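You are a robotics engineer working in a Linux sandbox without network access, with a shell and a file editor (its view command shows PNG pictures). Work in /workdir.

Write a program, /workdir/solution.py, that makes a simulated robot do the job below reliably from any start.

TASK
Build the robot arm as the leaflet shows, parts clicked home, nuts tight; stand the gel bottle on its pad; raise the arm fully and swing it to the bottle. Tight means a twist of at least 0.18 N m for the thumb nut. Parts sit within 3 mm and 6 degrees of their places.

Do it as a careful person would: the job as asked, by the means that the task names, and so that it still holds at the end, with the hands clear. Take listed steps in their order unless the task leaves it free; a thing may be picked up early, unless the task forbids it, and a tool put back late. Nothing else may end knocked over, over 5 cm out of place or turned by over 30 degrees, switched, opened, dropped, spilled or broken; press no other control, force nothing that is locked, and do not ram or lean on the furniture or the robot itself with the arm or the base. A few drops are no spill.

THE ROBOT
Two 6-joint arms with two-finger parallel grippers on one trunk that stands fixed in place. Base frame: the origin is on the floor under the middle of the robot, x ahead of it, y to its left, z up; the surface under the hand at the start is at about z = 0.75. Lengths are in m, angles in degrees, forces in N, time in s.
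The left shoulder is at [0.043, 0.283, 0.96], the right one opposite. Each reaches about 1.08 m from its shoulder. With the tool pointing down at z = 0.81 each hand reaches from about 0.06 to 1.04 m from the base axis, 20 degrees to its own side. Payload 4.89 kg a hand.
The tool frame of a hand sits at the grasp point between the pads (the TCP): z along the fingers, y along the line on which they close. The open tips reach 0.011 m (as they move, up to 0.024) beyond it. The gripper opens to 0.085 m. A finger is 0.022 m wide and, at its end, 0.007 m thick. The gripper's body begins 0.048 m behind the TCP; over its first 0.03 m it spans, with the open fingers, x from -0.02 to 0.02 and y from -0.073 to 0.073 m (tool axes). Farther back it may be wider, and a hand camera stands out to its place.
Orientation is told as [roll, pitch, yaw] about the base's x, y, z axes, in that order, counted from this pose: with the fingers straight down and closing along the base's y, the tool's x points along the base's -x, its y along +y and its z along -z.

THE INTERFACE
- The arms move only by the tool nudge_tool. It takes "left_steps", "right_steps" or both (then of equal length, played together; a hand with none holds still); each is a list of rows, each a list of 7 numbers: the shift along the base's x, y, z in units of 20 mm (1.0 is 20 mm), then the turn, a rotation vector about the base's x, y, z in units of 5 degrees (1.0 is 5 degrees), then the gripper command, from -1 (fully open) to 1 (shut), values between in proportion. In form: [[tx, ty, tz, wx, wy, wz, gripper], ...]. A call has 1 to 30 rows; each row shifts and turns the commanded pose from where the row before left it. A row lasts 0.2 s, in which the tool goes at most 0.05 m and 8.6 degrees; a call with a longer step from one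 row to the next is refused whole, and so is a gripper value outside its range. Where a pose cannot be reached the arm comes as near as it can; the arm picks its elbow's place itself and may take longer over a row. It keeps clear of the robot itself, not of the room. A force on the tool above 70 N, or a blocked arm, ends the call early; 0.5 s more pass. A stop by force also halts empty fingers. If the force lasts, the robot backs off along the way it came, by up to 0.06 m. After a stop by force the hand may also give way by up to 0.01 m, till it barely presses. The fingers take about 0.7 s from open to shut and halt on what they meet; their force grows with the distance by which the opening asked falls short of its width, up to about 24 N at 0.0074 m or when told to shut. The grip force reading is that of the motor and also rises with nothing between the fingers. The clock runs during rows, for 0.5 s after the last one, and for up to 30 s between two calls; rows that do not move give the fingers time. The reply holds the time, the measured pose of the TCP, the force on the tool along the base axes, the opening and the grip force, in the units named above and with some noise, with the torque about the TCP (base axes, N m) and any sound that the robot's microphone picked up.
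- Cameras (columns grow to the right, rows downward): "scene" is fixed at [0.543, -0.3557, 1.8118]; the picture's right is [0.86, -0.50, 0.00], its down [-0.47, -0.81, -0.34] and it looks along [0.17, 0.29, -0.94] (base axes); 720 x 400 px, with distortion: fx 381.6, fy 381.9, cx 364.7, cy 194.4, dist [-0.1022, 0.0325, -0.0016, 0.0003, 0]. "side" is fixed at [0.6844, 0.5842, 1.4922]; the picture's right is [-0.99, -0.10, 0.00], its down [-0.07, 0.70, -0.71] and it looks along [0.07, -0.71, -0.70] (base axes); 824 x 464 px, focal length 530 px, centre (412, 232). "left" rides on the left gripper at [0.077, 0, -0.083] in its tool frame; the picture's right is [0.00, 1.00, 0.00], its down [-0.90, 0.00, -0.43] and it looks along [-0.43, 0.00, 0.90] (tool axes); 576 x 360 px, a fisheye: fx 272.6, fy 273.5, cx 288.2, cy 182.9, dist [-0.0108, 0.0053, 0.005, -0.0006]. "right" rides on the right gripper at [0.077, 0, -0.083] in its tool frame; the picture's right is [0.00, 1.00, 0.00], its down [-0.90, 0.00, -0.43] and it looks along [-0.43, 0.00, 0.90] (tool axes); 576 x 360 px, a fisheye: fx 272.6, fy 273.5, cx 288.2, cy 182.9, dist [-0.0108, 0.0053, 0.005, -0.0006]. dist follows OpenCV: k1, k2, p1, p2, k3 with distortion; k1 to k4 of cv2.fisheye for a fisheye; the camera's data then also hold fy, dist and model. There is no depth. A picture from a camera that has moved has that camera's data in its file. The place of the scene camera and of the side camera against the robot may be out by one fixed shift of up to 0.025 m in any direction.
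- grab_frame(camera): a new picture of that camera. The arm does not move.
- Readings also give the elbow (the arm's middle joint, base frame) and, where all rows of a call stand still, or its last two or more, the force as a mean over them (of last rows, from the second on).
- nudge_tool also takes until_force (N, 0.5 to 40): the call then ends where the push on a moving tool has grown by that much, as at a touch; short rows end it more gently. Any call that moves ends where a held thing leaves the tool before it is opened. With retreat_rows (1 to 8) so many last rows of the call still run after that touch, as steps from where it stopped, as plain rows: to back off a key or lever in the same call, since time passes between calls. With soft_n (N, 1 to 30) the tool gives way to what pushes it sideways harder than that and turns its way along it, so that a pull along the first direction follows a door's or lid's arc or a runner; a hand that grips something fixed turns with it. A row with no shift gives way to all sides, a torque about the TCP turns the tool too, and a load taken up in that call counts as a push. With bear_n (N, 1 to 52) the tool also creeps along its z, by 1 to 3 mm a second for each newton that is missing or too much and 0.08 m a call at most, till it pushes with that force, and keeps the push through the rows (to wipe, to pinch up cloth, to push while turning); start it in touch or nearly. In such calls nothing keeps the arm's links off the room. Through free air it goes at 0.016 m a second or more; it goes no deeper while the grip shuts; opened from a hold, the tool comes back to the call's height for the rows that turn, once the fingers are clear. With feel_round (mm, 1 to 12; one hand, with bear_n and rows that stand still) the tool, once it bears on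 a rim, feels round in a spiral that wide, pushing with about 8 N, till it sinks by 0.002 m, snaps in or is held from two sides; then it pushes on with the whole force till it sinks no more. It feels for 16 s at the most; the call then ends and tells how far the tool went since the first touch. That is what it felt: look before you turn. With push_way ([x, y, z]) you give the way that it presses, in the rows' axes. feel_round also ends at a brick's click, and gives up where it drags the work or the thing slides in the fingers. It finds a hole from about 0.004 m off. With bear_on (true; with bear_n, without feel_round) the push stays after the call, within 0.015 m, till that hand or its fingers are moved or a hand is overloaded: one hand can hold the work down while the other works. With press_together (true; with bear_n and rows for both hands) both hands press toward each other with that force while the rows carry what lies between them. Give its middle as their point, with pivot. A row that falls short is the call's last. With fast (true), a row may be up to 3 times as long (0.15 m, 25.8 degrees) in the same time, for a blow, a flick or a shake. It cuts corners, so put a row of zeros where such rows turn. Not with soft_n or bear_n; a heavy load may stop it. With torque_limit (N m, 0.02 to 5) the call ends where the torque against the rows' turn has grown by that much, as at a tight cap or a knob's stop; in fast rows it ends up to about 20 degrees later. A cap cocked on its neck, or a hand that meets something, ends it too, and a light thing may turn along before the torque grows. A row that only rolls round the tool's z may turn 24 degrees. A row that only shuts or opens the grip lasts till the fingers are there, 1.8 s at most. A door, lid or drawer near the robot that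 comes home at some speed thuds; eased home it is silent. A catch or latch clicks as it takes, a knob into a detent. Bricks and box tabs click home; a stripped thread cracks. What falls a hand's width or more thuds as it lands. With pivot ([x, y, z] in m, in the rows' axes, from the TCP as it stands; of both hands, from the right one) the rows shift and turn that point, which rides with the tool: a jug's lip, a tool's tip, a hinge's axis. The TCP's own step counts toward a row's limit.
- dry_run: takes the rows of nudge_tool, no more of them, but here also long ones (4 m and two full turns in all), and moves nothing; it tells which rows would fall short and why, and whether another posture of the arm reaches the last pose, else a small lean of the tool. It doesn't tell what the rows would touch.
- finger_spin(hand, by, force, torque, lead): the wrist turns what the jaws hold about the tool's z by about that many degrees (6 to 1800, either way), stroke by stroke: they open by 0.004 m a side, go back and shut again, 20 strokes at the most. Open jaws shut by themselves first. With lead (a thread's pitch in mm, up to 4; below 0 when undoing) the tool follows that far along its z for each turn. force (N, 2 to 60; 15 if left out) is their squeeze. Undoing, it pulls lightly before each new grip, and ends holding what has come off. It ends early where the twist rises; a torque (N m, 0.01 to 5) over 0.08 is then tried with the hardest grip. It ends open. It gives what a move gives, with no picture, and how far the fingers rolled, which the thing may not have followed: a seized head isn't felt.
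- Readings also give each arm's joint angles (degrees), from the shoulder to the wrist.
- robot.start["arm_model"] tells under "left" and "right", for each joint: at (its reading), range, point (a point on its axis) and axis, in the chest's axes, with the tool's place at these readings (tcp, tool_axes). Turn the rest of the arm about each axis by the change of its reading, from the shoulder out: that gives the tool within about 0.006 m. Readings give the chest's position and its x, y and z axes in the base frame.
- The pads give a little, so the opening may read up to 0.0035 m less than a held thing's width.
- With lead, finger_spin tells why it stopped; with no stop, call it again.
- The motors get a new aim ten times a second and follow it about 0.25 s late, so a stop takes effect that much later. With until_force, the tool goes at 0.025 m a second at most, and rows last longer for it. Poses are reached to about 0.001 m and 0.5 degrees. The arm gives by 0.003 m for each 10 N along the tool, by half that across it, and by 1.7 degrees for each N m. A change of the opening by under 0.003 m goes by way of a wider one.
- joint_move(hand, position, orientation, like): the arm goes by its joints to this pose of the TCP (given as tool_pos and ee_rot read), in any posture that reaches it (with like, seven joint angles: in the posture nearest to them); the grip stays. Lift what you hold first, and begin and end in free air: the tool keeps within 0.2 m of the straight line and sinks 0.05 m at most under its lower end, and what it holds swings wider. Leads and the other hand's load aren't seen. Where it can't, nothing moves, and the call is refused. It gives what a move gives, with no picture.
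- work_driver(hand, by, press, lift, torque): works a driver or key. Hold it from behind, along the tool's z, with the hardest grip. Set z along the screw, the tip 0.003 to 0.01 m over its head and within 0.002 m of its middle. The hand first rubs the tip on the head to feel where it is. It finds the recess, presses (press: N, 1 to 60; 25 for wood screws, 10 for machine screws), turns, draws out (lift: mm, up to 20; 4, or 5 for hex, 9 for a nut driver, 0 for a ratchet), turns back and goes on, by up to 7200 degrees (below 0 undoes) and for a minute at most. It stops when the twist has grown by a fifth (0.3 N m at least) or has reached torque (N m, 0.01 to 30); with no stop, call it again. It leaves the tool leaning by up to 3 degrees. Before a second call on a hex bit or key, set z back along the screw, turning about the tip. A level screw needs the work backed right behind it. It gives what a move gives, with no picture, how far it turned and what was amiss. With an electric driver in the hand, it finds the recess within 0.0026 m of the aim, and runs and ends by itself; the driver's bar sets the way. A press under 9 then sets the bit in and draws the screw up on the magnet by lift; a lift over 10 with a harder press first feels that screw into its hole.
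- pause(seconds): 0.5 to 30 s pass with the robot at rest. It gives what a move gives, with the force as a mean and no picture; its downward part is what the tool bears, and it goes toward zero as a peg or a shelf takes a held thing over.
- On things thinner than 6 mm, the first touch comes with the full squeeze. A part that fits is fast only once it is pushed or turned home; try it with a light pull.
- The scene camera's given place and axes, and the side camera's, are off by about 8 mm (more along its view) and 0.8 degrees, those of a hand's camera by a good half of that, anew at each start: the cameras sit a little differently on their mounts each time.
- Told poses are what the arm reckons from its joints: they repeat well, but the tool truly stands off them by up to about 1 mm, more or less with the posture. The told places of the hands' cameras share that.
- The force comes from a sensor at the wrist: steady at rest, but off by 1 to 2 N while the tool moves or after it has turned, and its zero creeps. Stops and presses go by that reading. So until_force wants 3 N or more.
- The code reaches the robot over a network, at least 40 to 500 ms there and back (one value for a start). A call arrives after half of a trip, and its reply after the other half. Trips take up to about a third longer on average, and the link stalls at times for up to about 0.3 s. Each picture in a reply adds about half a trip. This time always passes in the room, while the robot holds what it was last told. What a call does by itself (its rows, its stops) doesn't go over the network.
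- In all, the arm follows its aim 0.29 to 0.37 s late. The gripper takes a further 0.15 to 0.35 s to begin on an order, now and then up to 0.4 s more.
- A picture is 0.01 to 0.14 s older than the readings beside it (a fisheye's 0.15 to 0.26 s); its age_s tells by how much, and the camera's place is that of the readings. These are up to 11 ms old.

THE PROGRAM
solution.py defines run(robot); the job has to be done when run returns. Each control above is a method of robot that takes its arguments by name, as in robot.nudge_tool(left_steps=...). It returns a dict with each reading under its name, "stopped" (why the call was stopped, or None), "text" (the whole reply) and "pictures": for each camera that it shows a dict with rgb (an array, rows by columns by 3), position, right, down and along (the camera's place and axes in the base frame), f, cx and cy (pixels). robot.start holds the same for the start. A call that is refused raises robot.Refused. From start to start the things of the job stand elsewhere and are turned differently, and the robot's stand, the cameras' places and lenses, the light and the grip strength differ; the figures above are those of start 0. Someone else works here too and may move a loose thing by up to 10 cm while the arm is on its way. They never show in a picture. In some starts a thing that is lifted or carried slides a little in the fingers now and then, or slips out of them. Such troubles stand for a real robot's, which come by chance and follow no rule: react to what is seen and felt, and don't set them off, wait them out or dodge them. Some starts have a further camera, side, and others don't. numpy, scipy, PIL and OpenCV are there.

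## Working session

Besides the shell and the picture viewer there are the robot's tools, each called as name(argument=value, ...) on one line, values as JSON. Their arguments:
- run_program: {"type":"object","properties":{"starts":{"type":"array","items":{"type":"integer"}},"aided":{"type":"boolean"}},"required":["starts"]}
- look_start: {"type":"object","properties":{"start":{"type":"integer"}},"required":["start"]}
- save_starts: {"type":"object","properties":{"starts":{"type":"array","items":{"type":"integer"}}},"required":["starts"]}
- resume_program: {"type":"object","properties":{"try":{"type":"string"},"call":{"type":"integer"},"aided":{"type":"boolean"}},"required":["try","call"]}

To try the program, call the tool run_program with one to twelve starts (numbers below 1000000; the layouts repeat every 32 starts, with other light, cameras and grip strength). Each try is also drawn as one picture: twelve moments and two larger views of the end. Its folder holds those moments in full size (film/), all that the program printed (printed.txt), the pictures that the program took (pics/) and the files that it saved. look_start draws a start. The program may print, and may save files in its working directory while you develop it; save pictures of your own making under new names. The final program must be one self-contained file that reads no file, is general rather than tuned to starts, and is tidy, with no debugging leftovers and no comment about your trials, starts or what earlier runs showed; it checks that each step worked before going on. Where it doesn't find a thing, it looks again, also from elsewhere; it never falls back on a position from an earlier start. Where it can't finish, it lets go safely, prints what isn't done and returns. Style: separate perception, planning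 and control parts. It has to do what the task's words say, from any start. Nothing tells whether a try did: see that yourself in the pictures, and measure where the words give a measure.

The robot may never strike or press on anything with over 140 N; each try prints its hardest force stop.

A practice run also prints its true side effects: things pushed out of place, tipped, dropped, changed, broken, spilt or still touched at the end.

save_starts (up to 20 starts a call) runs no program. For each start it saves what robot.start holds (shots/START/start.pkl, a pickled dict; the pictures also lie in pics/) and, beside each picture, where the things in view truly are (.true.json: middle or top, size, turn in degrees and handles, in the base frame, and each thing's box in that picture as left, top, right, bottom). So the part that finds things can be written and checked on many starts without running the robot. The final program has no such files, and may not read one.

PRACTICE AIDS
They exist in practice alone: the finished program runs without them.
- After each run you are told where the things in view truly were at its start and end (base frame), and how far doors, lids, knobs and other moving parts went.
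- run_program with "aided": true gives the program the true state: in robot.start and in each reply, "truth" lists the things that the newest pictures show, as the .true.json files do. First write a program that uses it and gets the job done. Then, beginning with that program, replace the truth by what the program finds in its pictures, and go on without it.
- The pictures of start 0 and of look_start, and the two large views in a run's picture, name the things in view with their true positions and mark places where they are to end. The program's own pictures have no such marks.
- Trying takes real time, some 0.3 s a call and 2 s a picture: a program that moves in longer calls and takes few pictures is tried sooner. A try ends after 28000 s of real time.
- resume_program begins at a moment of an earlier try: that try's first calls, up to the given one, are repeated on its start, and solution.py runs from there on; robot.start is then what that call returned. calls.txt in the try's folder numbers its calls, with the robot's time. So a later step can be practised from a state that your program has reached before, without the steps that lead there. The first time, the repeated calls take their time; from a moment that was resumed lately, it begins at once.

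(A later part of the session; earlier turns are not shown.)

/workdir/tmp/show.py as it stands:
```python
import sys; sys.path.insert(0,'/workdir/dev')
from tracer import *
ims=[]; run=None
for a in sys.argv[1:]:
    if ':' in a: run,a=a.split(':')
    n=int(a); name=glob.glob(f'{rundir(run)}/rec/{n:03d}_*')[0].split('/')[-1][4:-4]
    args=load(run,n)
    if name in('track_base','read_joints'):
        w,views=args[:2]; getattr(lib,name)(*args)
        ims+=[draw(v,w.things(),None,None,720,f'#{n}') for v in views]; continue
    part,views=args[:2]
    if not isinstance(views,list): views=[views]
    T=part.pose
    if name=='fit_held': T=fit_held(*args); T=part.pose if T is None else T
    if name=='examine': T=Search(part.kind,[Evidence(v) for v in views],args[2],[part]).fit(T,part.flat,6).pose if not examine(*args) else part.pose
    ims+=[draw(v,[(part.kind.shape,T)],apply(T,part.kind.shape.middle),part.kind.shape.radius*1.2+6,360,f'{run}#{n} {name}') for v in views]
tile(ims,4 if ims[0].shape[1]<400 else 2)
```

run_program(starts=[35,39,43,44,47,48])

```text
start 35: the program ran to its end; ended at 957 s after 344 calls; force stops 1, the hardest at 70 N; side effects: none; picture: runs/027_start35/film.png
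truly, at the start (base frame, m): arm base middle [0.82, -0.19, 0.796], turned -90.0 degrees; teal forearm middle [0.606, -0.237, 0.76], turned 89.0 degrees; hand gel bottle middle [0.798, -0.465, 0.794], turned -115.0 degrees; blue cell middle [0.667, 0.135, 0.769], turned -90.0 degrees; blue cell middle [0.781, 0.224, 0.759], turned 112.0 degrees; battery cover middle [0.926, 0.124, 0.773], turned -11.0 degrees; orange shoulder motor middle [0.785, 0.124, 0.797], turned -178.0 degrees; brass counterweight middle [0.733, 0.139, 0.769], turned -125.0 degrees; thumb nut middle [0.637, 0.21, 0.757], turned 69.0 degrees; thumb nut middle [0.611, 0.161, 0.759], turned 148.0 degrees; cream wrist motor middle [0.628, 0.078, 0.779], turned 19.0 degrees; orange gripper block middle [0.791, 0.063, 0.77], turned 126.0 degrees; jaw middle [0.669, 0.024, 0.766], turned 95.0 degrees; jaw middle [0.605, 0.004, 0.756], turned 101.0 degrees; arm kit board middle [0.772, -0.09, 0.758], turned -90.0 degrees; upper arm middle [0.857, -0.123, 0.82], turned to -0.0 degrees (shut 0.0, open 25.0)
truly, at the end (base frame, m): arm base middle [0.82, -0.19, 0.796], turned -90.0 degrees; teal forearm middle [0.602, -0.238, 0.76], turned 86.0 degrees; hand gel bottle middle [0.798, -0.465, 0.794], turned -115.0 degrees; blue cell middle [0.756, -0.147, 0.785], turned -90.0 degrees; blue cell middle [0.755, -0.073, 0.785], turned -90.0 degrees; battery cover middle [0.755, -0.11, 0.786], turned -90.0 degrees; orange shoulder motor middle [0.897, -0.09, 0.82], turned 90.0 degrees; brass counterweight middle [0.857, -0.049, 0.837], turned -90.0 degrees; thumb nut middle [0.637, 0.21, 0.757], turned 69.0 degrees; thumb nut middle [0.611, 0.162, 0.759], turned 148.0 degrees; cream wrist motor middle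 [0.628, 0.078, 0.779], turned 19.0 degrees; orange gripper block middle [0.791, 0.063, 0.77], turned 126.0 degrees; jaw middle [0.669, 0.024, 0.766], turned 95.0 degrees; jaw middle [0.605, 0.004, 0.756], turned 101.0 degrees
truly, parts that move: upper arm turns from 0 (shut) to 25 (open) degrees: -0 at the start, -0 to 0.1 on the way, 0.1 at the end; blue press top turns from 0 (shut) to 20 (open) degrees: 0 at the start, 0 to 0 on the way, 0 at the end; arm turntable turns from 0 (shut) to 24 (open) degrees: 0 at the start, 0 to 0 on the way, 0 at the end
46 Setback: the cell slipped out of the fingers
139 Setback: the counterweight slipped out of the fingers
211 Setback: there is no way to take the forearm
220 Setback: there is no way to take the forearm
229 Setback: there is no way to take the forearm
238 Setback: there is no way to take the forearm
247 Setback: there is no way to take the forearm
261 Setback: the fingers shut to 0 mm on the forearm
279 Setback: there is no way to take the forearm
288 Setback: there is no way to take the forearm
297 Setback: there is no way to take the forearm
306 Setback: there is no way to take the forearm
315 Setback: there is no way to take the forearm
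324 Setback: there is no way to take the forearm
333 Setback: there is no way to take the forearm
342 Setback: there is no way to take the forearm
344 Not done: fit the forearm; fit a thumb nut; fit the gripper block; fit the wrist motor; fit a jaw; fit the gel bottle; raise and swing the arm

start 39: the program ran to its end; ended at 1177 s after 365 calls; force stops 0; side effects: none; picture: runs/027_start39/film.png
truly, at the start (base frame, m): arm base middle [0.772, -0.202, 0.796], turned -90.0 degrees; teal forearm middle [0.618, -0.269, 0.777], turned -90.0 degrees; hand gel bottle middle [0.719, -0.572, 0.794], turned -56.0 degrees; blue cell middle [0.627, -0.105, 0.769], turned -39.0 degrees; blue cell middle [0.756, 0.145, 0.769], turned -61.0 degrees; battery cover middle [0.874, 0.141, 0.773], turned 1.0 degrees; orange shoulder motor middle [0.672, 0.148, 0.797], turned -17.0 degrees; brass counterweight middle [0.665, 0.005, 0.769], turned 56.0 degrees; thumb nut middle [0.612, 0.238, 0.757], turned -153.0 degrees; thumb nut middle [0.695, 0.065, 0.767], turned 176.0 degrees; cream wrist motor middle [0.739, 0.071, 0.779], turned 120.0 degrees; orange gripper block middle [0.773, 0.246, 0.76], turned -114.0 degrees; jaw middle [0.551, -0.121, 0.756], turned -99.0 degrees; jaw middle [0.576, 0.011, 0.766], turned 103.0 degrees; upper arm middle [0.809, -0.136, 0.82], turned to -0.0 degrees (shut 0.0, open 25.0); arm kit board middle [0.724, -0.102, 0.758], turned -90.0 degrees
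truly, at the end (base frame, m): arm base middle [0.771, -0.202, 0.796], turned -90.0 degrees; teal forearm middle [0.767, -0.197, 0.887], turned -113.0 degrees; hand gel bottle middle [0.707, -0.33, 0.816], turned -104.0 degrees; blue cell middle [0.707, -0.159, 0.785], turned -90.0 degrees; blue cell middle [0.707, -0.085, 0.785], turned -90.0 degrees; battery cover middle [0.707, -0.122, 0.786], turned -90.0 degrees; orange shoulder motor middle [0.845, -0.119, 0.82], turned -114.0 degrees; brass counterweight middle [0.827, -0.062, 0.818], turned 66.0 degrees; thumb nut middle [0.773, -0.182, 0.89], turned 131.0 degrees; thumb nut middle [0.793, -0.139, 0.868], turned 136.0 degrees; cream wrist motor middle [0.762, -0.21, 0.917], turned -113.0 degrees; orange gripper block middle [0.746, -0.249, 0.927], turned -114.0 degrees; jaw middle [0.76, -0.272, 0.944], turned -113.0 degrees; jaw middle [0.719, -0.253, 0.944], turned -113.0 degrees; blue press top middle [0.707, -0.33, 0.872], turned to 0.0 degrees (shut 0.0, open 20.0); gel bottle cap middle [0.707, -0.33, 0.858], turned -104.0 degrees
truly, parts that move: upper arm turns from 0 (shut) to 25 (open) degrees: -0 at the start, -0 to 25 on the way, 24.8 at the end; blue press top turns from 0 (shut) to 20 (open) degrees: 0 at the start, 0 to 0 on the way, 0 at the end; arm turntable turns from 0 (shut) to 24 (open) degrees: 0 at the start, 0 to 24 on the way, 24 at the end
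365 The arm is built, raised and swung.

start 43: the program ran to its end; ended at 1125 s after 352 calls; force stops 0; side effects: none; picture: runs/027_start43/film.png
truly, at the start (base frame, m): arm base middle [0.72, -0.29, 0.796], turned -90.0 degrees; teal forearm middle [0.636, -0.552, 0.76], turned 61.0 degrees; hand gel bottle middle [0.741, -0.543, 0.794], turned -116.0 degrees; blue cell middle [0.544, 0.063, 0.769], turned 75.0 degrees; blue cell middle [0.698, 0.071, 0.769], turned -24.0 degrees; battery cover middle [0.821, 0.007, 0.773], turned 130.0 degrees; orange shoulder motor middle [0.577, 0.137, 0.787], turned 36.0 degrees; brass counterweight middle [0.523, -0.302, 0.769], turned 23.0 degrees; thumb nut middle [0.612, 0.078, 0.767], turned 158.0 degrees; thumb nut middle [0.695, 0.134, 0.757], turned -169.0 degrees; cream wrist motor middle [0.573, -0.057, 0.779], turned 7.0 degrees; orange gripper block middle [0.605, -0.012, 0.77], turned 85.0 degrees; jaw middle [0.555, -0.204, 0.766], turned 91.0 degrees; jaw middle [0.558, -0.12, 0.766], turned 60.0 degrees; rechargeable battery middle [0.787, 0.201, 0.778], turned 21.0 degrees; rechargeable battery middle [0.787, 0.165, 0.778], turned 58.0 degrees
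truly, at the end (base frame, m): arm base middle [0.72, -0.29, 0.796], turned -90.0 degrees; teal forearm middle [0.715, -0.285, 0.888], turned -114.0 degrees; hand gel bottle middle [0.656, -0.416, 0.816], turned 101.0 degrees; blue cell middle [0.655, -0.173, 0.785], turned -90.0 degrees; blue cell middle [0.655, -0.247, 0.786], turned -90.0 degrees; battery cover middle [0.655, -0.21, 0.786], turned -90.0 degrees; orange shoulder motor middle [0.794, -0.206, 0.82], turned -114.0 degrees; brass counterweight middle [0.775, -0.15, 0.818], turned 67.0 degrees; thumb nut middle [0.741, -0.227, 0.868], turned 96.0 degrees; thumb nut middle [0.722, -0.27, 0.89], turned 121.0 degrees; cream wrist motor middle [0.709, -0.298, 0.918], turned -114.0 degrees; orange gripper block middle [0.692, -0.336, 0.927], turned 66.0 degrees; jaw middle [0.707, -0.359, 0.945], turned -114.0 degrees; jaw middle [0.665, -0.341, 0.944], turned -114.0 degrees; blue press top middle [0.656, -0.416, 0.872], turned to 0.0 degrees (shut 0.0, open 20.0); gel bottle cap middle [0.656, -0.416, 0.858], turned 101.0 degrees
truly, parts that move: blue press top turns from 0 (shut) to 20 (open) degrees: 0 at the start, 0 to 0 on the way, 0 at the end; upper arm turns from 0 (shut) to 25 (open) degrees: -0 at the start, -0 to 25 on the way, 24.8 at the end; arm turntable turns from 0 (shut) to 24 (open) degrees: 0 at the start, 0 to 23.5 on the way, 23.5 at the end; battery charger lid turns from 0 (shut) to 125 (open) degrees: -0 at the start, -0 to -0 on the way, -0 at the end
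352 The arm is built, raised and swung.

start 44: the program ran to its end; ended at 1311 s after 413 calls; force stops 0; side effects: none; picture: runs/027_start44/film.png
truly, at the start (base frame, m): arm base middle [0.77, -0.14, 0.796], turned -90.0 degrees; teal forearm middle [0.595, -0.31, 0.77], turned 117.0 degrees; hand gel bottle middle [0.727, -0.392, 0.794], turned 62.0 degrees; blue cell middle [0.742, 0.293, 0.759], turned 80.0 degrees; blue cell middle [0.647, -0.028, 0.769], turned 98.0 degrees; battery cover middle [0.837, 0.145, 0.773], turned -90.0 degrees; orange shoulder motor middle [0.594, 0.276, 0.787], turned -22.0 degrees; brass counterweight middle [0.671, 0.282, 0.759], turned 8.0 degrees; thumb nut middle [0.556, -0.023, 0.757], turned 98.0 degrees; thumb nut middle [0.581, 0.18, 0.767], turned 64.0 degrees; cream wrist motor middle [0.668, 0.207, 0.779], turned -19.0 degrees; orange gripper block middle [0.725, 0.137, 0.77], turned 162.0 degrees; jaw middle [0.601, -0.095, 0.766], turned 163.0 degrees; jaw middle [0.754, 0.223, 0.766], turned 23.0 degrees; rechargeable battery middle [0.837, 0.351, 0.778], turned 21.0 degrees; rechargeable battery middle [0.837, 0.315, 0.778], turned 58.0 degrees
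truly, at the end (base frame, m): arm base middle [0.77, -0.14, 0.796], turned -90.0 degrees; teal forearm middle [0.765, -0.135, 0.887], turned -113.0 degrees; hand gel bottle middle [0.704, -0.268, 0.816], turned 96.0 degrees; blue cell middle [0.705, -0.023, 0.785], turned -90.0 degrees; blue cell middle [0.705, -0.097, 0.785], turned -90.0 degrees; battery cover middle [0.705, -0.06, 0.786], turned -90.0 degrees; orange shoulder motor middle [0.843, -0.056, 0.82], turned -114.0 degrees; brass counterweight middle [0.825, 0.001, 0.818], turned -114.0 degrees; thumb nut middle [0.771, -0.119, 0.889], turned 79.0 degrees; thumb nut middle [0.791, -0.076, 0.868], turned 21.0 degrees; cream wrist motor middle [0.759, -0.149, 0.917], turned 66.0 degrees; orange gripper block middle [0.743, -0.187, 0.927], turned 67.0 degrees; jaw middle [0.716, -0.192, 0.944], turned -113.0 degrees; jaw middle [0.758, -0.21, 0.944], turned -114.0 degrees
truly, parts that move: blue press top turns from 0 (shut) to 20 (open) degrees: 0 at the start, 0 to 0 on the way, 0 at the end; upper arm turns from 0 (shut) to 25 (open) degrees: -0 at the start, -0 to 25 on the way, 24.6 at the end; arm turntable turns from 0 (shut) to 24 (open) degrees: 0 at the start, 0 to 24 on the way, 24 at the end
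263 Setback: the wrist motor slipped out of the fingers
339 Setback: the jaw slipped out of the fingers
413 The arm is built, raised and swung.

start 47: the program ran to its end; ended at 1364 s after 442 calls; force stops 0; side effects: none; picture: runs/027_start47/film.png
truly, at the start (base frame, m): arm base middle [0.72, -0.24, 0.796], turned -90.0 degrees; teal forearm middle [0.568, -0.379, 0.776], turned 97.0 degrees; hand gel bottle middle [0.592, -0.554, 0.794], turned 91.0 degrees; blue cell middle [0.63, 0.019, 0.769], turned -108.0 degrees; blue cell middle [0.582, 0.186, 0.759], turned -93.0 degrees; battery cover middle [0.762, 0.001, 0.773], turned 8.0 degrees; orange shoulder motor middle [0.535, 0.173, 0.787], turned 160.0 degrees; brass counterweight middle [0.538, -0.086, 0.769], turned -153.0 degrees; thumb nut middle [0.588, -0.075, 0.767], turned 149.0 degrees; thumb nut middle [0.702, 0.063, 0.767], turned 5.0 degrees; cream wrist motor middle [0.5, -0.189, 0.773], turned 17.0 degrees; orange gripper block middle [0.715, 0.139, 0.77], turned 167.0 degrees; jaw middle [0.513, 0.004, 0.764], turned -66.0 degrees; jaw middle [0.51, 0.105, 0.756], turned -92.0 degrees; blue press top middle [0.592, -0.554, 0.85], turned to 0.0 degrees (shut 0.0, open 20.0); gel bottle cap middle [0.592, -0.554, 0.836], turned 91.0 degrees
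truly, at the end (base frame, m): arm base middle [0.72, -0.241, 0.796], turned -90.0 degrees; teal forearm middle [0.716, -0.235, 0.888], turned -113.0 degrees; hand gel bottle middle [0.657, -0.367, 0.816], turned 106.0 degrees; blue cell middle [0.655, -0.124, 0.785], turned -90.0 degrees; blue cell middle [0.655, -0.198, 0.785], turned -90.0 degrees; battery cover middle [0.655, -0.161, 0.786], turned -90.0 degrees; orange shoulder motor middle [0.794, -0.157, 0.82], turned 66.0 degrees; brass counterweight middle [0.775, -0.1, 0.818], turned -113.0 degrees; thumb nut middle [0.722, -0.22, 0.89], turned 61.0 degrees; thumb nut middle [0.741, -0.177, 0.868], turned -38.0 degrees; cream wrist motor middle [0.711, -0.248, 0.918], turned -113.0 degrees; orange gripper block middle [0.695, -0.287, 0.928], turned 67.0 degrees; jaw middle [0.709, -0.31, 0.945], turned -114.0 degrees; jaw middle [0.668, -0.292, 0.945], turned -113.0 degrees; blue press top middle [0.657, -0.367, 0.872], turned to 0.0 degrees (shut 0.0, open 20.0); gel bottle cap middle [0.657, -0.367, 0.858], turned 106.0 degrees
truly, parts that move: blue press top turns from 0 (shut) to 20 (open) degrees: 0 at the start, 0 to 0 on the way, 0 at the end; upper arm turns from 0 (shut) to 25 (open) degrees: -0 at the start, -0 to 25 on the way, 25 at the end; arm turntable turns from 0 (shut) to 24 (open) degrees: 0 at the start, 0 to 24 on the way, 24 at the end; battery charger lid turns from 0 (shut) to 125 (open) degrees: -0 at the start, -0 to -0 on the way, -0 at the end; test button slides from 0 (shut) to 2 (open) mm: -0 at the start, -0 to -0 on the way, -0 at the end; battery tester lid turns from 0 (shut) to 125 (open) degrees: -0 at the start, -0 to -0 on the way, -0 at the end
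99 Setback: the cell doesn't go home
442 The arm is built, raised and swung.

start 48: the program ran to its end; ended at 1087 s after 352 calls; force stops 0; side effects: none; picture: runs/027_start48/film.png
truly, at the start (base frame, m): arm base middle [0.675, -0.267, 0.796], turned -91.0 degrees; teal forearm middle [0.517, -0.308, 0.777], turned -90.0 degrees; hand gel bottle middle [0.645, -0.496, 0.794], turned 98.0 degrees; blue cell middle [0.544, 0.044, 0.769], turned 28.0 degrees; blue cell middle [0.659, 0.194, 0.759], turned 122.0 degrees; battery cover middle [0.766, -0.005, 0.773], turned 4.0 degrees; orange shoulder motor middle [0.547, 0.162, 0.787], turned 35.0 degrees; brass counterweight middle [0.612, 0.061, 0.769], turned -100.0 degrees; thumb nut middle [0.477, 0.095, 0.767], turned -165.0 degrees; thumb nut middle [0.492, -0.034, 0.767], turned 36.0 degrees; cream wrist motor middle [0.653, 0.115, 0.779], turned 49.0 degrees; orange gripper block middle [0.628, -0.007, 0.77], turned 107.0 degrees; jaw middle [0.497, -0.116, 0.766], turned -90.0 degrees; jaw middle [0.542, -0.116, 0.766], turned -90.0 degrees; blue press top middle [0.645, -0.496, 0.85], turned to 0.0 degrees (shut 0.0, open 20.0); gel bottle cap middle [0.645, -0.496, 0.836], turned 98.0 degrees
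truly, at the end (base frame, m): arm base middle [0.675, -0.267, 0.796], turned -91.0 degrees; teal forearm middle [0.67, -0.261, 0.888], turned -115.0 degrees; hand gel bottle middle [0.608, -0.393, 0.816], turned 85.0 degrees; blue cell middle [0.611, -0.222, 0.785], turned -91.0 degrees; blue cell middle [0.613, -0.148, 0.785], turned -91.0 degrees; battery cover middle [0.612, -0.185, 0.786], turned -91.0 degrees; orange shoulder motor middle [0.75, -0.184, 0.82], turned -115.0 degrees; brass counterweight middle [0.733, -0.127, 0.818], turned -115.0 degrees; thumb nut middle [0.677, -0.246, 0.89], turned 87.0 degrees; thumb nut middle [0.697, -0.203, 0.868], turned -20.0 degrees; cream wrist motor middle [0.664, -0.274, 0.917], turned -115.0 degrees; orange gripper block middle [0.646, -0.312, 0.927], turned 65.0 degrees; jaw middle [0.66, -0.335, 0.944], turned -115.0 degrees; jaw middle [0.619, -0.316, 0.944], turned -115.0 degrees; blue press top middle [0.608, -0.393, 0.872], turned to 0.0 degrees (shut 0.0, open 20.0); gel bottle cap middle [0.608, -0.393, 0.858], turned 85.0 degrees
truly, parts that move: blue press top turns from 0 (shut) to 20 (open) degrees: 0 at the start, 0 to 0 on the way, 0 at the end; upper arm turns from 0 (shut) to 25 (open) degrees: -0 at the start, -0 to 25 on the way, 24.8 at the end; arm turntable turns from 0 (shut) to 24 (open) degrees: 0 at the start, 0 to 24 on the way, 24 at the end; battery charger lid turns from 0 (shut) to 125 (open) degrees: -0 at the start, -0 to -0 on the way, -0 at the end; battery tester lid turns from 0 (shut) to 125 (open) degrees: -0 at the start, -0 to -0 on the way, -0 at the end; test button slides from 0 (shut) to 2 (open) mm: -0 at the start, -0 to -0 on the way, -0 at the end
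352 The arm is built, raised and swung.
```

```bash
cd /workdir; python tmp/brief.py 027_start35 027_start47 | cut -c1-230; grep -n "70\b" runs/027_start35/log.txt | grep '!' | cut -c1-200
```

```text
## 027_start35
 #1find []  32s
32 cell #4 t0f m.97 lw18 0/0 c1 <<drop at [732 -21 817]>> <46 Setback: the cell slipped out of the fingers> #9find [] cell [733 -16 781] yaw -91 tilt 23 0.94 
57 cell #12 t0f m.89 lw18 0/0 c1 touch9 p8:3 SNAP p11:2 mis1.4
79 cell #22 t22 m.89 rw18 22/0 c2 touch8 p8:3 SNAP p11:2 mis1.6
103 cover #32 t7 m.81 lw32 8/15 c2 SNAP touch2 mis0.9
124 count #42 t0f m.81 rw26 0/1 c1 <<drop at [811 22 867]>> THUD <139 Setback: the counterweight slipped out of the fingers> #47find [] counterweight [810 22 770] yaw 81 tilt 0 flat 0.96 
150 count #49 t0f m.80 rw26 0/0 c1 touch8 SNAP p8:-0 mis0.6
172 motor #59 t0f m.87 rw36 0/0 c2 touch9 SNAP p8:1 mis0.7
203 forea
203 0) #68joints True 0.1 0.1 #73 t0f m.81 NOPLAN <211 Setback: there is no way to take the forearm>
212 forea
212 0) #76joints True 0.1 0.1 #81 t0f m.76 NOPLAN <220 Setback: there is no way to take the forearm>
221 forea
221 0) #84joints True 0.2 0.1 #89 t0f m.80 NOPLAN <229 Setback: there is no way to take the forearm>
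230 forea
230 0) #92joints True 0.1 0.1 #97 t0f m.81 NOPLAN <238 Setback: there is no way to take the forearm>
239 forea
239 0) #100joints True 0.1 0.1 #105 t0f m.80 NOPLAN <247 Setback: there is no way to take the forearm>
248 forea
248 0) #108joints True 0.1 0.1 #113 t15 m.75 moved3.4 rw28 15/0 c3 <261 Setback: the fingers shut to 0 mm on the forearm> #118find [] forearm [603 -237 760] yaw 86 tilt 0 flat 0.96 4s
271 forea
271 0) #119joints True 0.1 0.1 #124 t0f m.87 NOPLAN <279 Setback: there is no way to take the forearm>
280 forea
280 0) #127joints True 0.1 0.1 #132 t0f m.86 NOPLAN <288 Setback: there is no way to take the forearm>
289 forea
289 0) #135joints True 0.2 0.1 #140 t0f m.88 NOPLAN <297 Setback: there is no way to take the forearm>
298 forea
298 0) #143joints True 0.2 0.1 #148 t0f m.86 NOPLAN <306 Setback: there is no way to take the forearm>
307 forea
307 0) #151joints True 0.1 0.1 #156 t0f m.86 NOPLAN <315 Setback: there is no way to take the forearm>
316 forea
316 0) #159joints True 0.1 0.1 #164 t0f m.88 NOPLAN <324 Setback: there is no way to take the forearm>
325 forea
325 0) #167joints True 0.1 0.0 #172 t0f m.85 NOPLAN <333 Setback: there is no way to take the forearm>
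334 forea
334 0) #175joints True 0.2 0.1 #180 t0f m.86 NOPLAN <342 Setback: there is no way to take the forearm> <344 Not done: fit the forearm; fit a thumb nut; fit the gripper block; fit the wrist mot> <344 END t=964 cpu=141 mem=485>
## 027_start47
 #1find []  34s
32 cell #4 t0f m.81 rw18 0/0 c1 touch8 p8:4 SNAP p11:1 mis1.2
53 cell #14 t0f m.93 lw18 30/30 c5 touch8 p8:5 p11:5 p14:5 p20:4 p26:4 touch-14 #21held [0 0.2 -0.1 0 -1.1 0] merit 0.32 touch8 p8:4 p11:4 p14:4 p20:4 p26:3 touch-14 #24held [0.2 0 -0.2 0 -1.4 0] merit 0.38 touch7 p8:4 p11:4 p14:3
104 cell #28 t0f m.93 lw18 30/30 c5 touch10 p8:6 SNAP p11FR:2 mis3.8 mis0.4
129 cover #40 t0f m.73 rw32 0/0 c0 #45base True [-0.8 1.8 0.2 0] joints -0.4 -1.1 SNAP touch3 mis1.1
150 count #50 t0f m.75 rw30 0/1 c1 touch8 SNAP p8:-1 mis1.6
170 motor #60 t0f m.72 rw36 0/0 c1 touch10 SNAP p8:1 mis0.6
207 forea
207 0) #69joints True 0.1 0.8 #74 t9 m.87 rw28 9/0 c2 touch6 p8:4 p11:3 p14:0 mis0.8
233 nut #85 t0f m.79 rw24 0/0 c1 touch11 p8:4 spinF spinF spinT mis1.2
255 nut #95 t0f m.72 rw24 0/0 c1 touch6 p8:4 spinF spinF spinT mis0.3
277 block #105 t0f m.66 rw28 0/0 c1 SNAP touch3 mis2.4
296 motor #115 t21 m.85 rw22 21/0 c5 STOP touch3
315 motor #120 t0f m.69 rw22 0/0 c1 touch8 SNAP p8:-0 mis1.2
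344 jaw #131 t21 m.89 rw13 21/0 c4 SNAP touch2 mis1.7
363 jaw #141 t0f m.80 lw70 0/0 c9 STOP touch3
378 jaw #146 t0f m.82 rw13 0/0 c2 SNAP touch2 mis1.5
399 bottl #156 t0f m.57 rw25 0/0 c0 touch2 mis1.8
425 24.0) #165joints True 0.2 -0.4 CLICK
437 24.0) #169joints True 25.2 23.1 <442 The arm is built, raised and swung.> <442 END t=1538 cpu=153 mem=489>
195:261    ! stopped in row 3 (right hand): the force on the tool passed its limit at 70 N (the reading 
```

View /workdir/runs/027_start35/film.png

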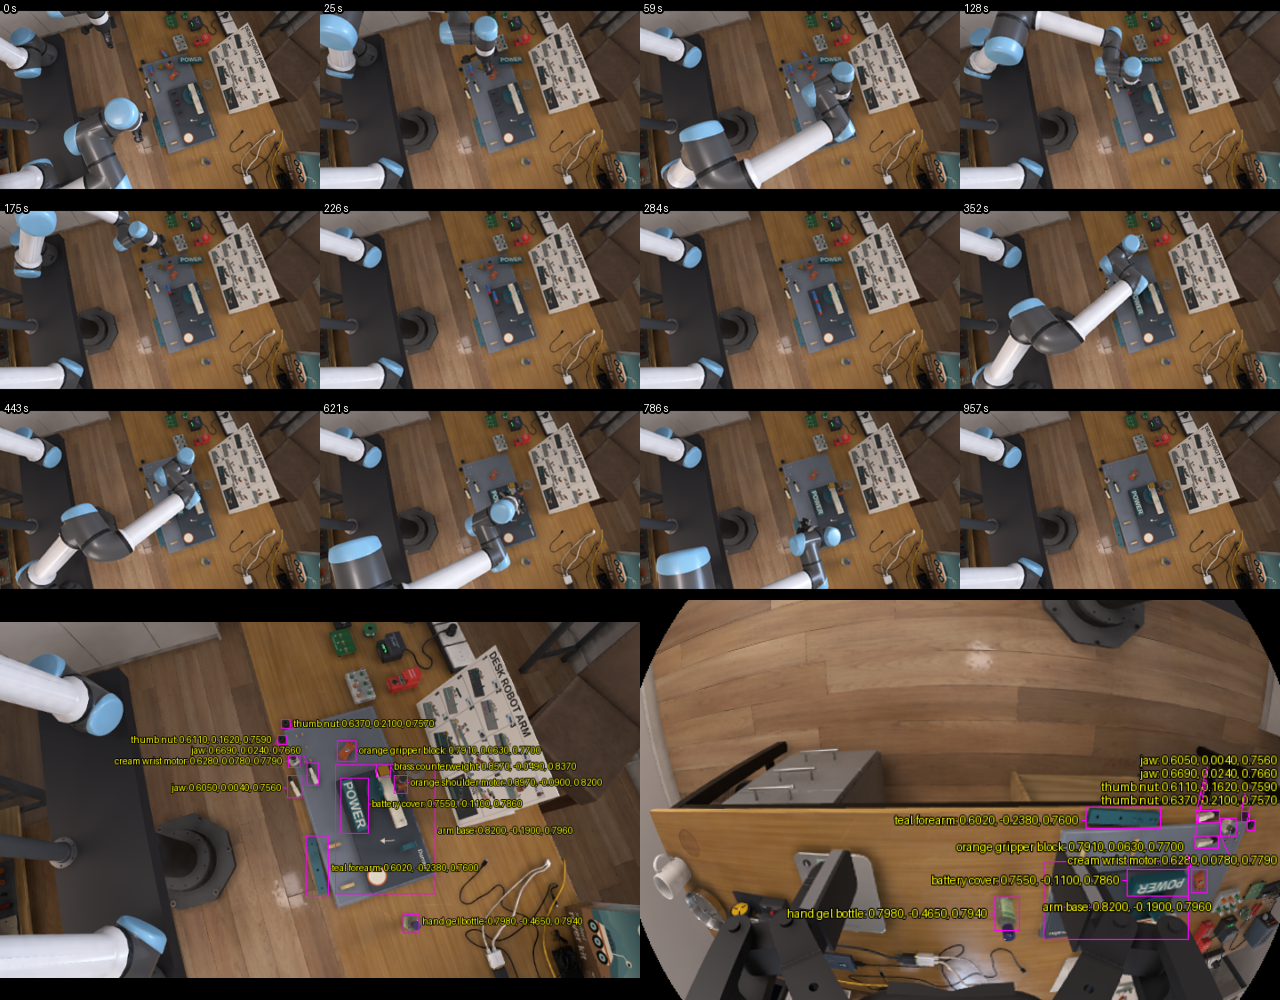

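```bash
cd /workdir; sed -n 188,200p runs/027_start35/log.txt | cut -c1-260; awk '$1>=53 && $1<=129' runs/027_start47/log.txt | cut -c1-150; export OMP_NUM_THREADS=1; python tmp/show.py 027_start35:113 81 027_start47:18 21 24 32 35
```

```text
252 #111 vanished [] 
252 #112 plan_transfer NONE 
256 #113 examine True forearm [603 -237 761] yaw 90 tilt 15 moved 3.4 merit 0.75 2s
256 #114 vanished [] 
256 #115 plan_transfer right w28 lean 15/0 cost 3.4 slack 417/89 seat [22 37 68] 
258 #116 correction [0.6 0 0.4 0.1 0.2 0.7] merit 0.55 
260    feel False [0.1 -0.2 -0.1 0.1 0.1 -0.3] F [0.4 0.2 -0.3]
261    ! stopped in row 3 (right hand): the force on the tool passed its limit at 70 N (the reading 
261    grip 0.0
261 SAY Setback: the fingers shut to 0 mm on the forearm
271 #117 track_base True [-0.2 0.6 0.3 0] joints -0.1 0.1 
271 #118 find_parts missing [] forearm [603 -237 760] yaw 86 tilt 0 flat 0.96 4s
271 === forearm t=742 clock=734
 53 #11 track_base True [-0.3 -0.6 0.2 -0.4] joints -0.4 -0.9 
 53 #12 misfit 1.2 
 53 === cell t=247 clock=127
 53 #13 plan_transfer left w18 lean 30/30 cost 4.6 slack 391/155 seat [-43 -65 16] 
 58 #14 examine True cell [582 187 759] yaw -93 tilt 0 flat moved 0.6 merit 0.93 
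 58 #15 vanished [] 
 58 #16 plan_transfer left w18 lean 30/30 cost 4.6 slack 392/155 seat [-43 -65 16] 
 60 #17 correction [-0.1 0.5 0 0 0 -0.2] merit 0.97 
 62    feel False [0.1 0.5 0 -0.3 -0.2 0.2] F [-0.2 0.3 -0.1]
 63    grip 17.9
 65    carried gap 17.9
 66    feel False [0.6 0.7 0.1 -0.6 -0.1 0.1] F [-0.4 -0.7 -0.2]
 67 #18 fit_held [-0.3 0.4 0.2 0 0.8 0] merit 0.76 
 67 #19 track_base True [0.4 -0.4 -0.7 0.2] joints -0.3 -0.4 
 67 #20 sight_seat [0 0 0 0 0 0] 
 68    above [-0.9 0.2 20.6 0.1 -0.1 -0.2]
 69    feel True [-0.4 0.8 7.6 0.3 0 -0.3] F [-1.2 2.7 -1.7]
 70    press 8  [0.1 0.9 4.8 -0.2 0 0] F [-1.5 5.3 7.2]
 71    press 11  [0.1 1 4.8 -0.3 0 -0.1] F [-2.3 5.4 10.7]
 72    press 14  [0.1 1 4.7 -0.4 0 -0.2] F [-2.5 5.8 12.5]
 73    press 20  [0.3 1 4.3 -0.6 -0.1 -0.3] F [-3.3 6.4 18.6]
 74    press 26  [0.1 1.1 3.5 -0.8 -0.2 -0.3] F [-5 7.2 24.6]
 76    carried gap 17.5
 77    feel True [0.1 0 -14.1 0.7 0.4 0.2] F [0.4 0.6 1.1]
 79 #21 fit_held [0 0.2 -0.1 0 -1.1 0] merit 0.32 
 79 #22 track_base True [0 0.2 0 0.1] joints -0.2 -0.2 
 79 #23 sight_seat [0 0 0 0 0 0] 
 80    above [0 0.3 13.1 0.1 0.2 0.1]
 81    feel True [-0.1 0.7 8.1 0.2 0.2 0.1] F [0 1 -0.5]
 82    press 8  [0.2 0.5 4.4 -0.2 0 0.1] F [-1.3 5.2 7.1]
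 83    press 11  [0.2 0.5 3.9 -0.3 0 0] F [-2.4 5.3 11]
 84    press 14  [0.2 0.6 3.7 -0.3 0 0.1] F [-3 5.8 14.6]
 85    press 20  [0.2 0.6 3.7 -0.4 -0.1 0] F [-4.5 6.4 20.3]
 86    press 26  [0.4 0.7 3.3 -0.5 -0.1 -0.1] F [-5.5 7.3 24.4]
 88    carried gap 17.5
 89    feel True [-0.3 0 -13.9 0.4 0.1 0] F [-0.2 0.2 0.8]
 91 #24 fit_held [0.2 0 -0.2 0 -1.4 0] merit 0.38 
 91 #25 track_base True [0.4 0 -0.2 0.1] joints -0.2 -0.1 
 91 #26 sight_seat [0 0 0 0 0 0] 
 92    above [0.1 -0.3 13.5 -0.3 -0.1 -0.1]
 93    feel True [0.3 0.6 6.8 -0.2 -0.1 -0.1] F [0.5 1.7 -2.1]
 94    press 8  [0.4 0.3 3.5 -0.6 -0.3 -0.2] F [-1.4 6.2 7.3]
 95    press 11  [0.4 0.3 3.5 -0.7 -0.3 -0.2] F [-2.2 6.4 9.7]
 96    press 14  [0.4 0.3 3.4 -0.7 -0.3 -0.2] F [-2.7 6.9 13.3]
 97    press 20  [0.5 0.3 3.4 -0.7 -0.5 -0.3] F [-4.5 7.9 20.7]
 98    press 26  [0.5 0.2 3.1 -0.7 -0.5 -0.1] F [-5.5 8 25.6]
 99 SAY Setback: the cell doesn't go home
100    carried gap 17.5
101    feel True [-0.1 -1.5 5.6 0.5 0.3 0.2] F [0.2 0.4 -0.1]
104 === cell t=355 clock=230
104 #27 plan_transfer left w18 lean 30/30 cost 4.8 slack 391/155 seat [-43 -65 16] 
108 #28 examine True cell [582 186 759] yaw -93 tilt 0 flat moved 1.0 merit 0.93 
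108 #29 vanished [] 
108 #30 plan_transfer left w18 lean 30/30 cost 4.8 slack 393/155 seat [-43 -65 16] 
110 #31 correction [-0.3 0.3 0.1 0 0 -0.2] merit 1.03 
112    feel False [-0.7 -0.2 0.3 0 -0.2 0.2] F [0.3 -0.2 0]
113    grip 17.5
115    carried gap 17.5
116    feel False [0.4 -0.9 0.5 0.1 0 -0.2] F [-0.2 0.1 -0.1]
117 #32 fit_held [-0.1 0.3 -0.2 0 0.5 0] merit 0.88 
117 #33 track_base True [0.2 -0.6 0 -0.1] joints -0.1 -0.3 
117 #34 sight_seat [0 0 0 0 0 0] 
118    above [-0.5 0 20.9 0.1 0.2 0.4]
119    feel True [-0.4 0.4 10 0.2 0.2 0.4] F [-0.1 0.2 -2.3]
120    press 8  [-0.1 0.8 6.3 -0.4 0 0.3] F [-1.9 1.5 6.1]
121    ! stopped in row 4 (left hand): it sank and bears again, or is held from two sides; the comm heard: snap
121    press 11 {'feel_round': 4} [-0.3 1 1.5 -0.3 -0.1 -0.2] F [0 0.1 0.2]
125 #35 track_base True [-0.1 0 0.2 0] joints -0.3 -0.4 
125 #36 misfit 3.8 
129 #37 track_base True [0 0.5 0.1 -0.1] joints -0.4 -0.4 
129 #38 misfit 0.4 
129 === battery cover t=402 clock=288
129 #39 plan_transfer right w32 lean 0/0 cost 0.4 slack 104/274 seat [-80 -65 12] 
```

View /workdir/tmp/a.png

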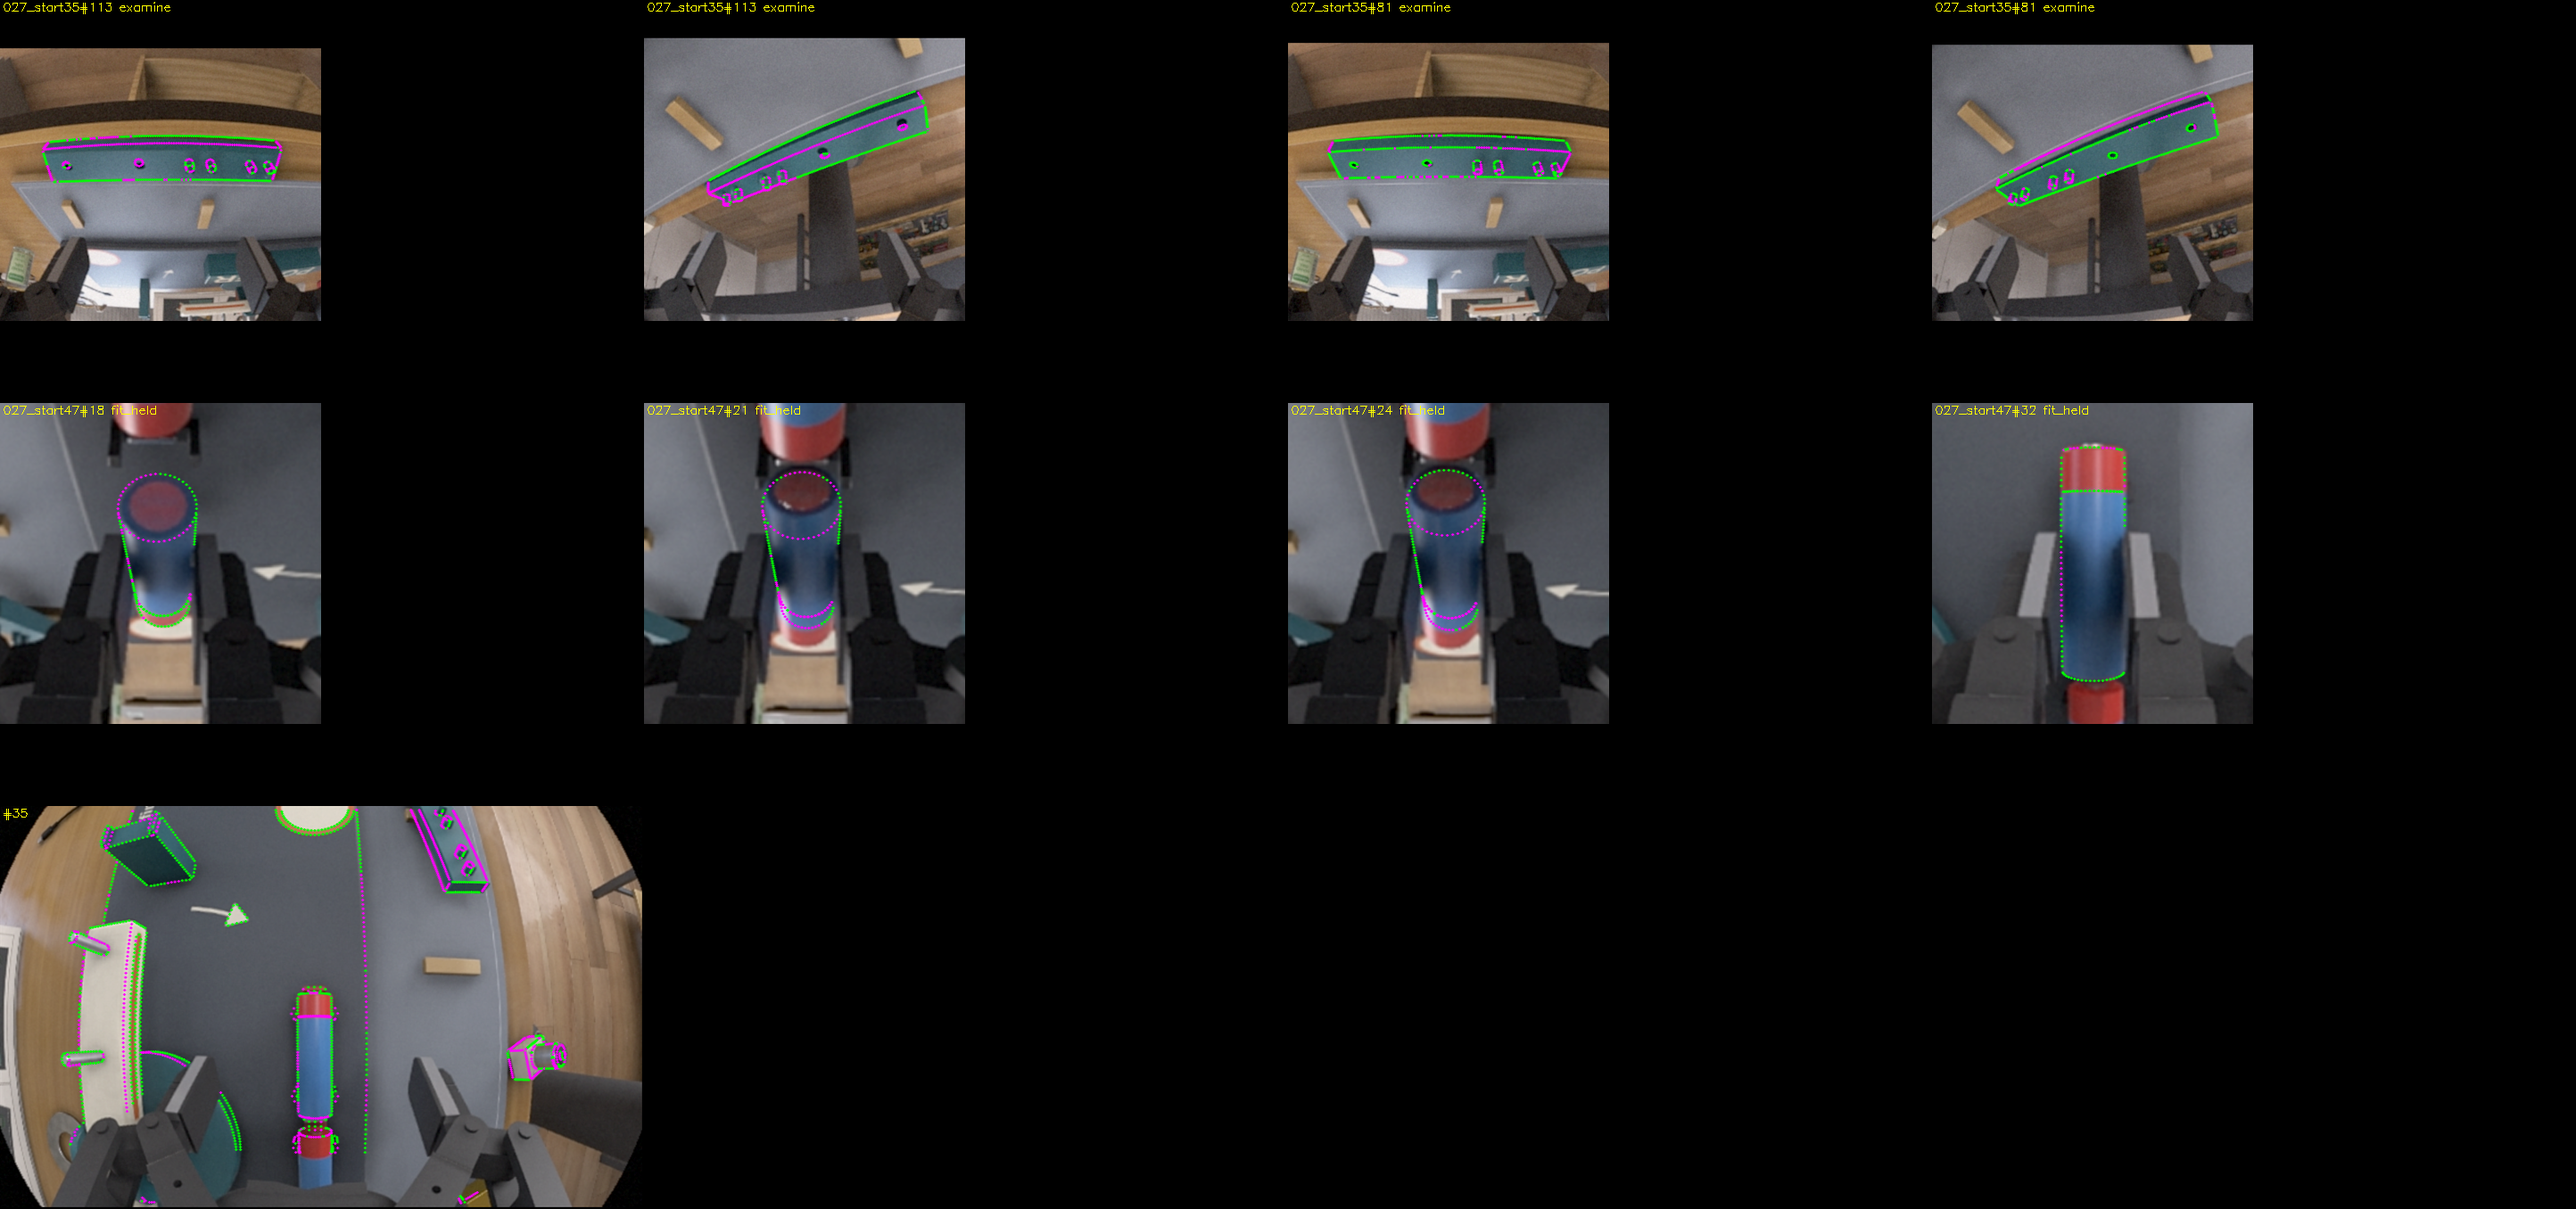

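```bash
cd /workdir; sed -n 70,84p runs/027_start47/calls.txt | tr '\n' ';'; echo; grep -h -A6 "above" runs/02[2-7]*/log.txt | grep -B3 "press 20" | grep -c "press 20"; for d in runs/02[3-7]*; do awk -v d=$d '/===/{k=$3} /plan_transfer/{l=$7} /press/&&k=="cell"{printf "%s %s %s | ", $3, $(NF-7) ,$(NF-2)$(NF-1)$NF} /misfit/&&k=="cell"{print d,l}' $d/log.txt; done | cut -c1-200 | head -50
```

```text
70 170.6 s nudge_tool;71 172.1 s nudge_tool;72 173.6 s nudge_tool;73 175.2 s nudge_tool;74 176.7 s nudge_tool;75 178.7 s nudge_tool;76 179.9 s nudge_tool;77 181.8 s nudge_tool;78 183.3 s nudge_tool;79 183.5 s grab_frame;80 185.3 s nudge_tool;81 186.8 s nudge_tool;82 188.3 s nudge_tool;83 189.9 s nudge_tool;84 191.4 s nudge_tool;
37
8 6.5 [02.63.8] | 11 0.9 [0.8-0.31.2] | runs/023_start14 0/0
8 1.1 [0.51.93.7] | runs/023_start14 0/0
8 3.1 [-1.94.35.8] | 11 1.1 [-24.28.9] | runs/023_start17 0/0
8 2 [-2.21.64.8] | 11 0.7 [-3.63.410.2] | runs/023_start17 0/0
8 0.9 [-0.71.15.2] | runs/023_start19 0/0
8 1.9 [0.9-0.23.7] | 11 -0.2 [-0.41.38.8] | runs/023_start19 0/0
8 3.8 [-1.60.35.4] | 11 1.5 [-3.30.110.1] | runs/023_start25 0/0
8 0.7 [-3.30.26] | runs/023_start25 0/0
8 5.6 [-1.44.86] | 11 2 [-3.13.15.9] | 14 0 [-5.25.213] | runs/023_start27 0/0
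8 0.8 [0.6-2.53.7] | runs/023_start27 30/30
8 4.5 [-2.41.65.8] | 11 0.8 [-4.33.98.2] | runs/023_start8 0/0
8 1.6 [-2.6-0.84.5] | runs/023_start8 0/0
8 3.5 [-1.41.64.8] | 11 1.7 [-328.3] | runs/024_start33 0/0
8 5.1 [-0.71.74.8] | 11 1.8 [-1.71.67.2] | runs/024_start33 0/0
8 2.4 [-1.5-0.93.8] | runs/024_start34 0/0
8 2.9 [-0.8-0.54.2] | 11 1.1 [-2.7-0.811.3] | runs/024_start34 0/0
8 3.2 [-2.30.74.8] | 11 1.3 [-4.52.510.3] | runs/024_start35 0/0
8 3.4 [-1.3-0.84.8] | 11 1.4 [-3.1-1.510.6] | runs/024_start38 0/0
8 0.5 [-1.90.24.9] | runs/024_start38 11/0
8 6.6 [-0.54.64.8] | 11 0.8 [0.10.71.7] | runs/024_start41 0/0
8 2.3 [0.2-2.15.9] | runs/024_start41 0/0
8 5.5 [-2.9-36.7] | 11 1.1 [-2.8-2.86.1] | runs/024_start45 0/0
8 1.4 [-21.15.3] | runs/024_start45 0/0
8 3.1 [-2.41.25.4] | 11 1.8 [-3.22.29.3] | runs/027_start35 0/0
8 3.1 [-1.6-0.63.6] | 11 1.5 [-4.5-1.410.2] | runs/027_start35 22/0
8 3 [0.71.62.5] | 11 0.4 [-1.11.58.6] | runs/027_start39 0/0
8 7.9 [0.53.4-1.2] | 11 1.4 [0.40.61.3] | runs/027_start39 0/0
runs/027_start39 0/0
8 1.6 [-23.14.2] | runs/027_start43 0/0
8 5.1 [-0.336.6] | 11 0.3 [-0.82.75.2] | runs/027_start43 0/0
8 10.4 [-0.615.2] | 11 2.8 [0.5-1.31.2] | 14 1.9 [-3.10.612.9] | 20 -1.7 [-4.51.915.9] | runs/027_start44 0/0
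8 0.6 [-3.61.55.1] | runs/027_start44 0/0
8 4 [-0.8-0.65.6] | 11 0.6 [0.20.47.4] | runs/027_start47 0/0
8 4.8 [-1.55.37.2] | 11 4.8 [-2.35.410.7] | 14 4.7 [-2.55.812.5] | 20 4.3 [-3.36.418.6] | 26 3.5 [-57.224.6] | 8 4.4 [-1.35.27.1] | 11 3.9 [-2.45.311] | 14 3.7 [-35.814.6] | 20 3.7 [-4.56.420.3] | 26 
runs/027_start47 30/30
8 2.4 [-1.12.24.1] | 11 0.3 [-32.111.4] | runs/027_start48 0/0
8 4 [-1.5-0.53.2] | 11 1.9 [-3.5-0.610.4] | runs/027_start48 0/0awk: fatal: cannot open file `runs/025_start34/log.txt' for reading: No such file or directory
```

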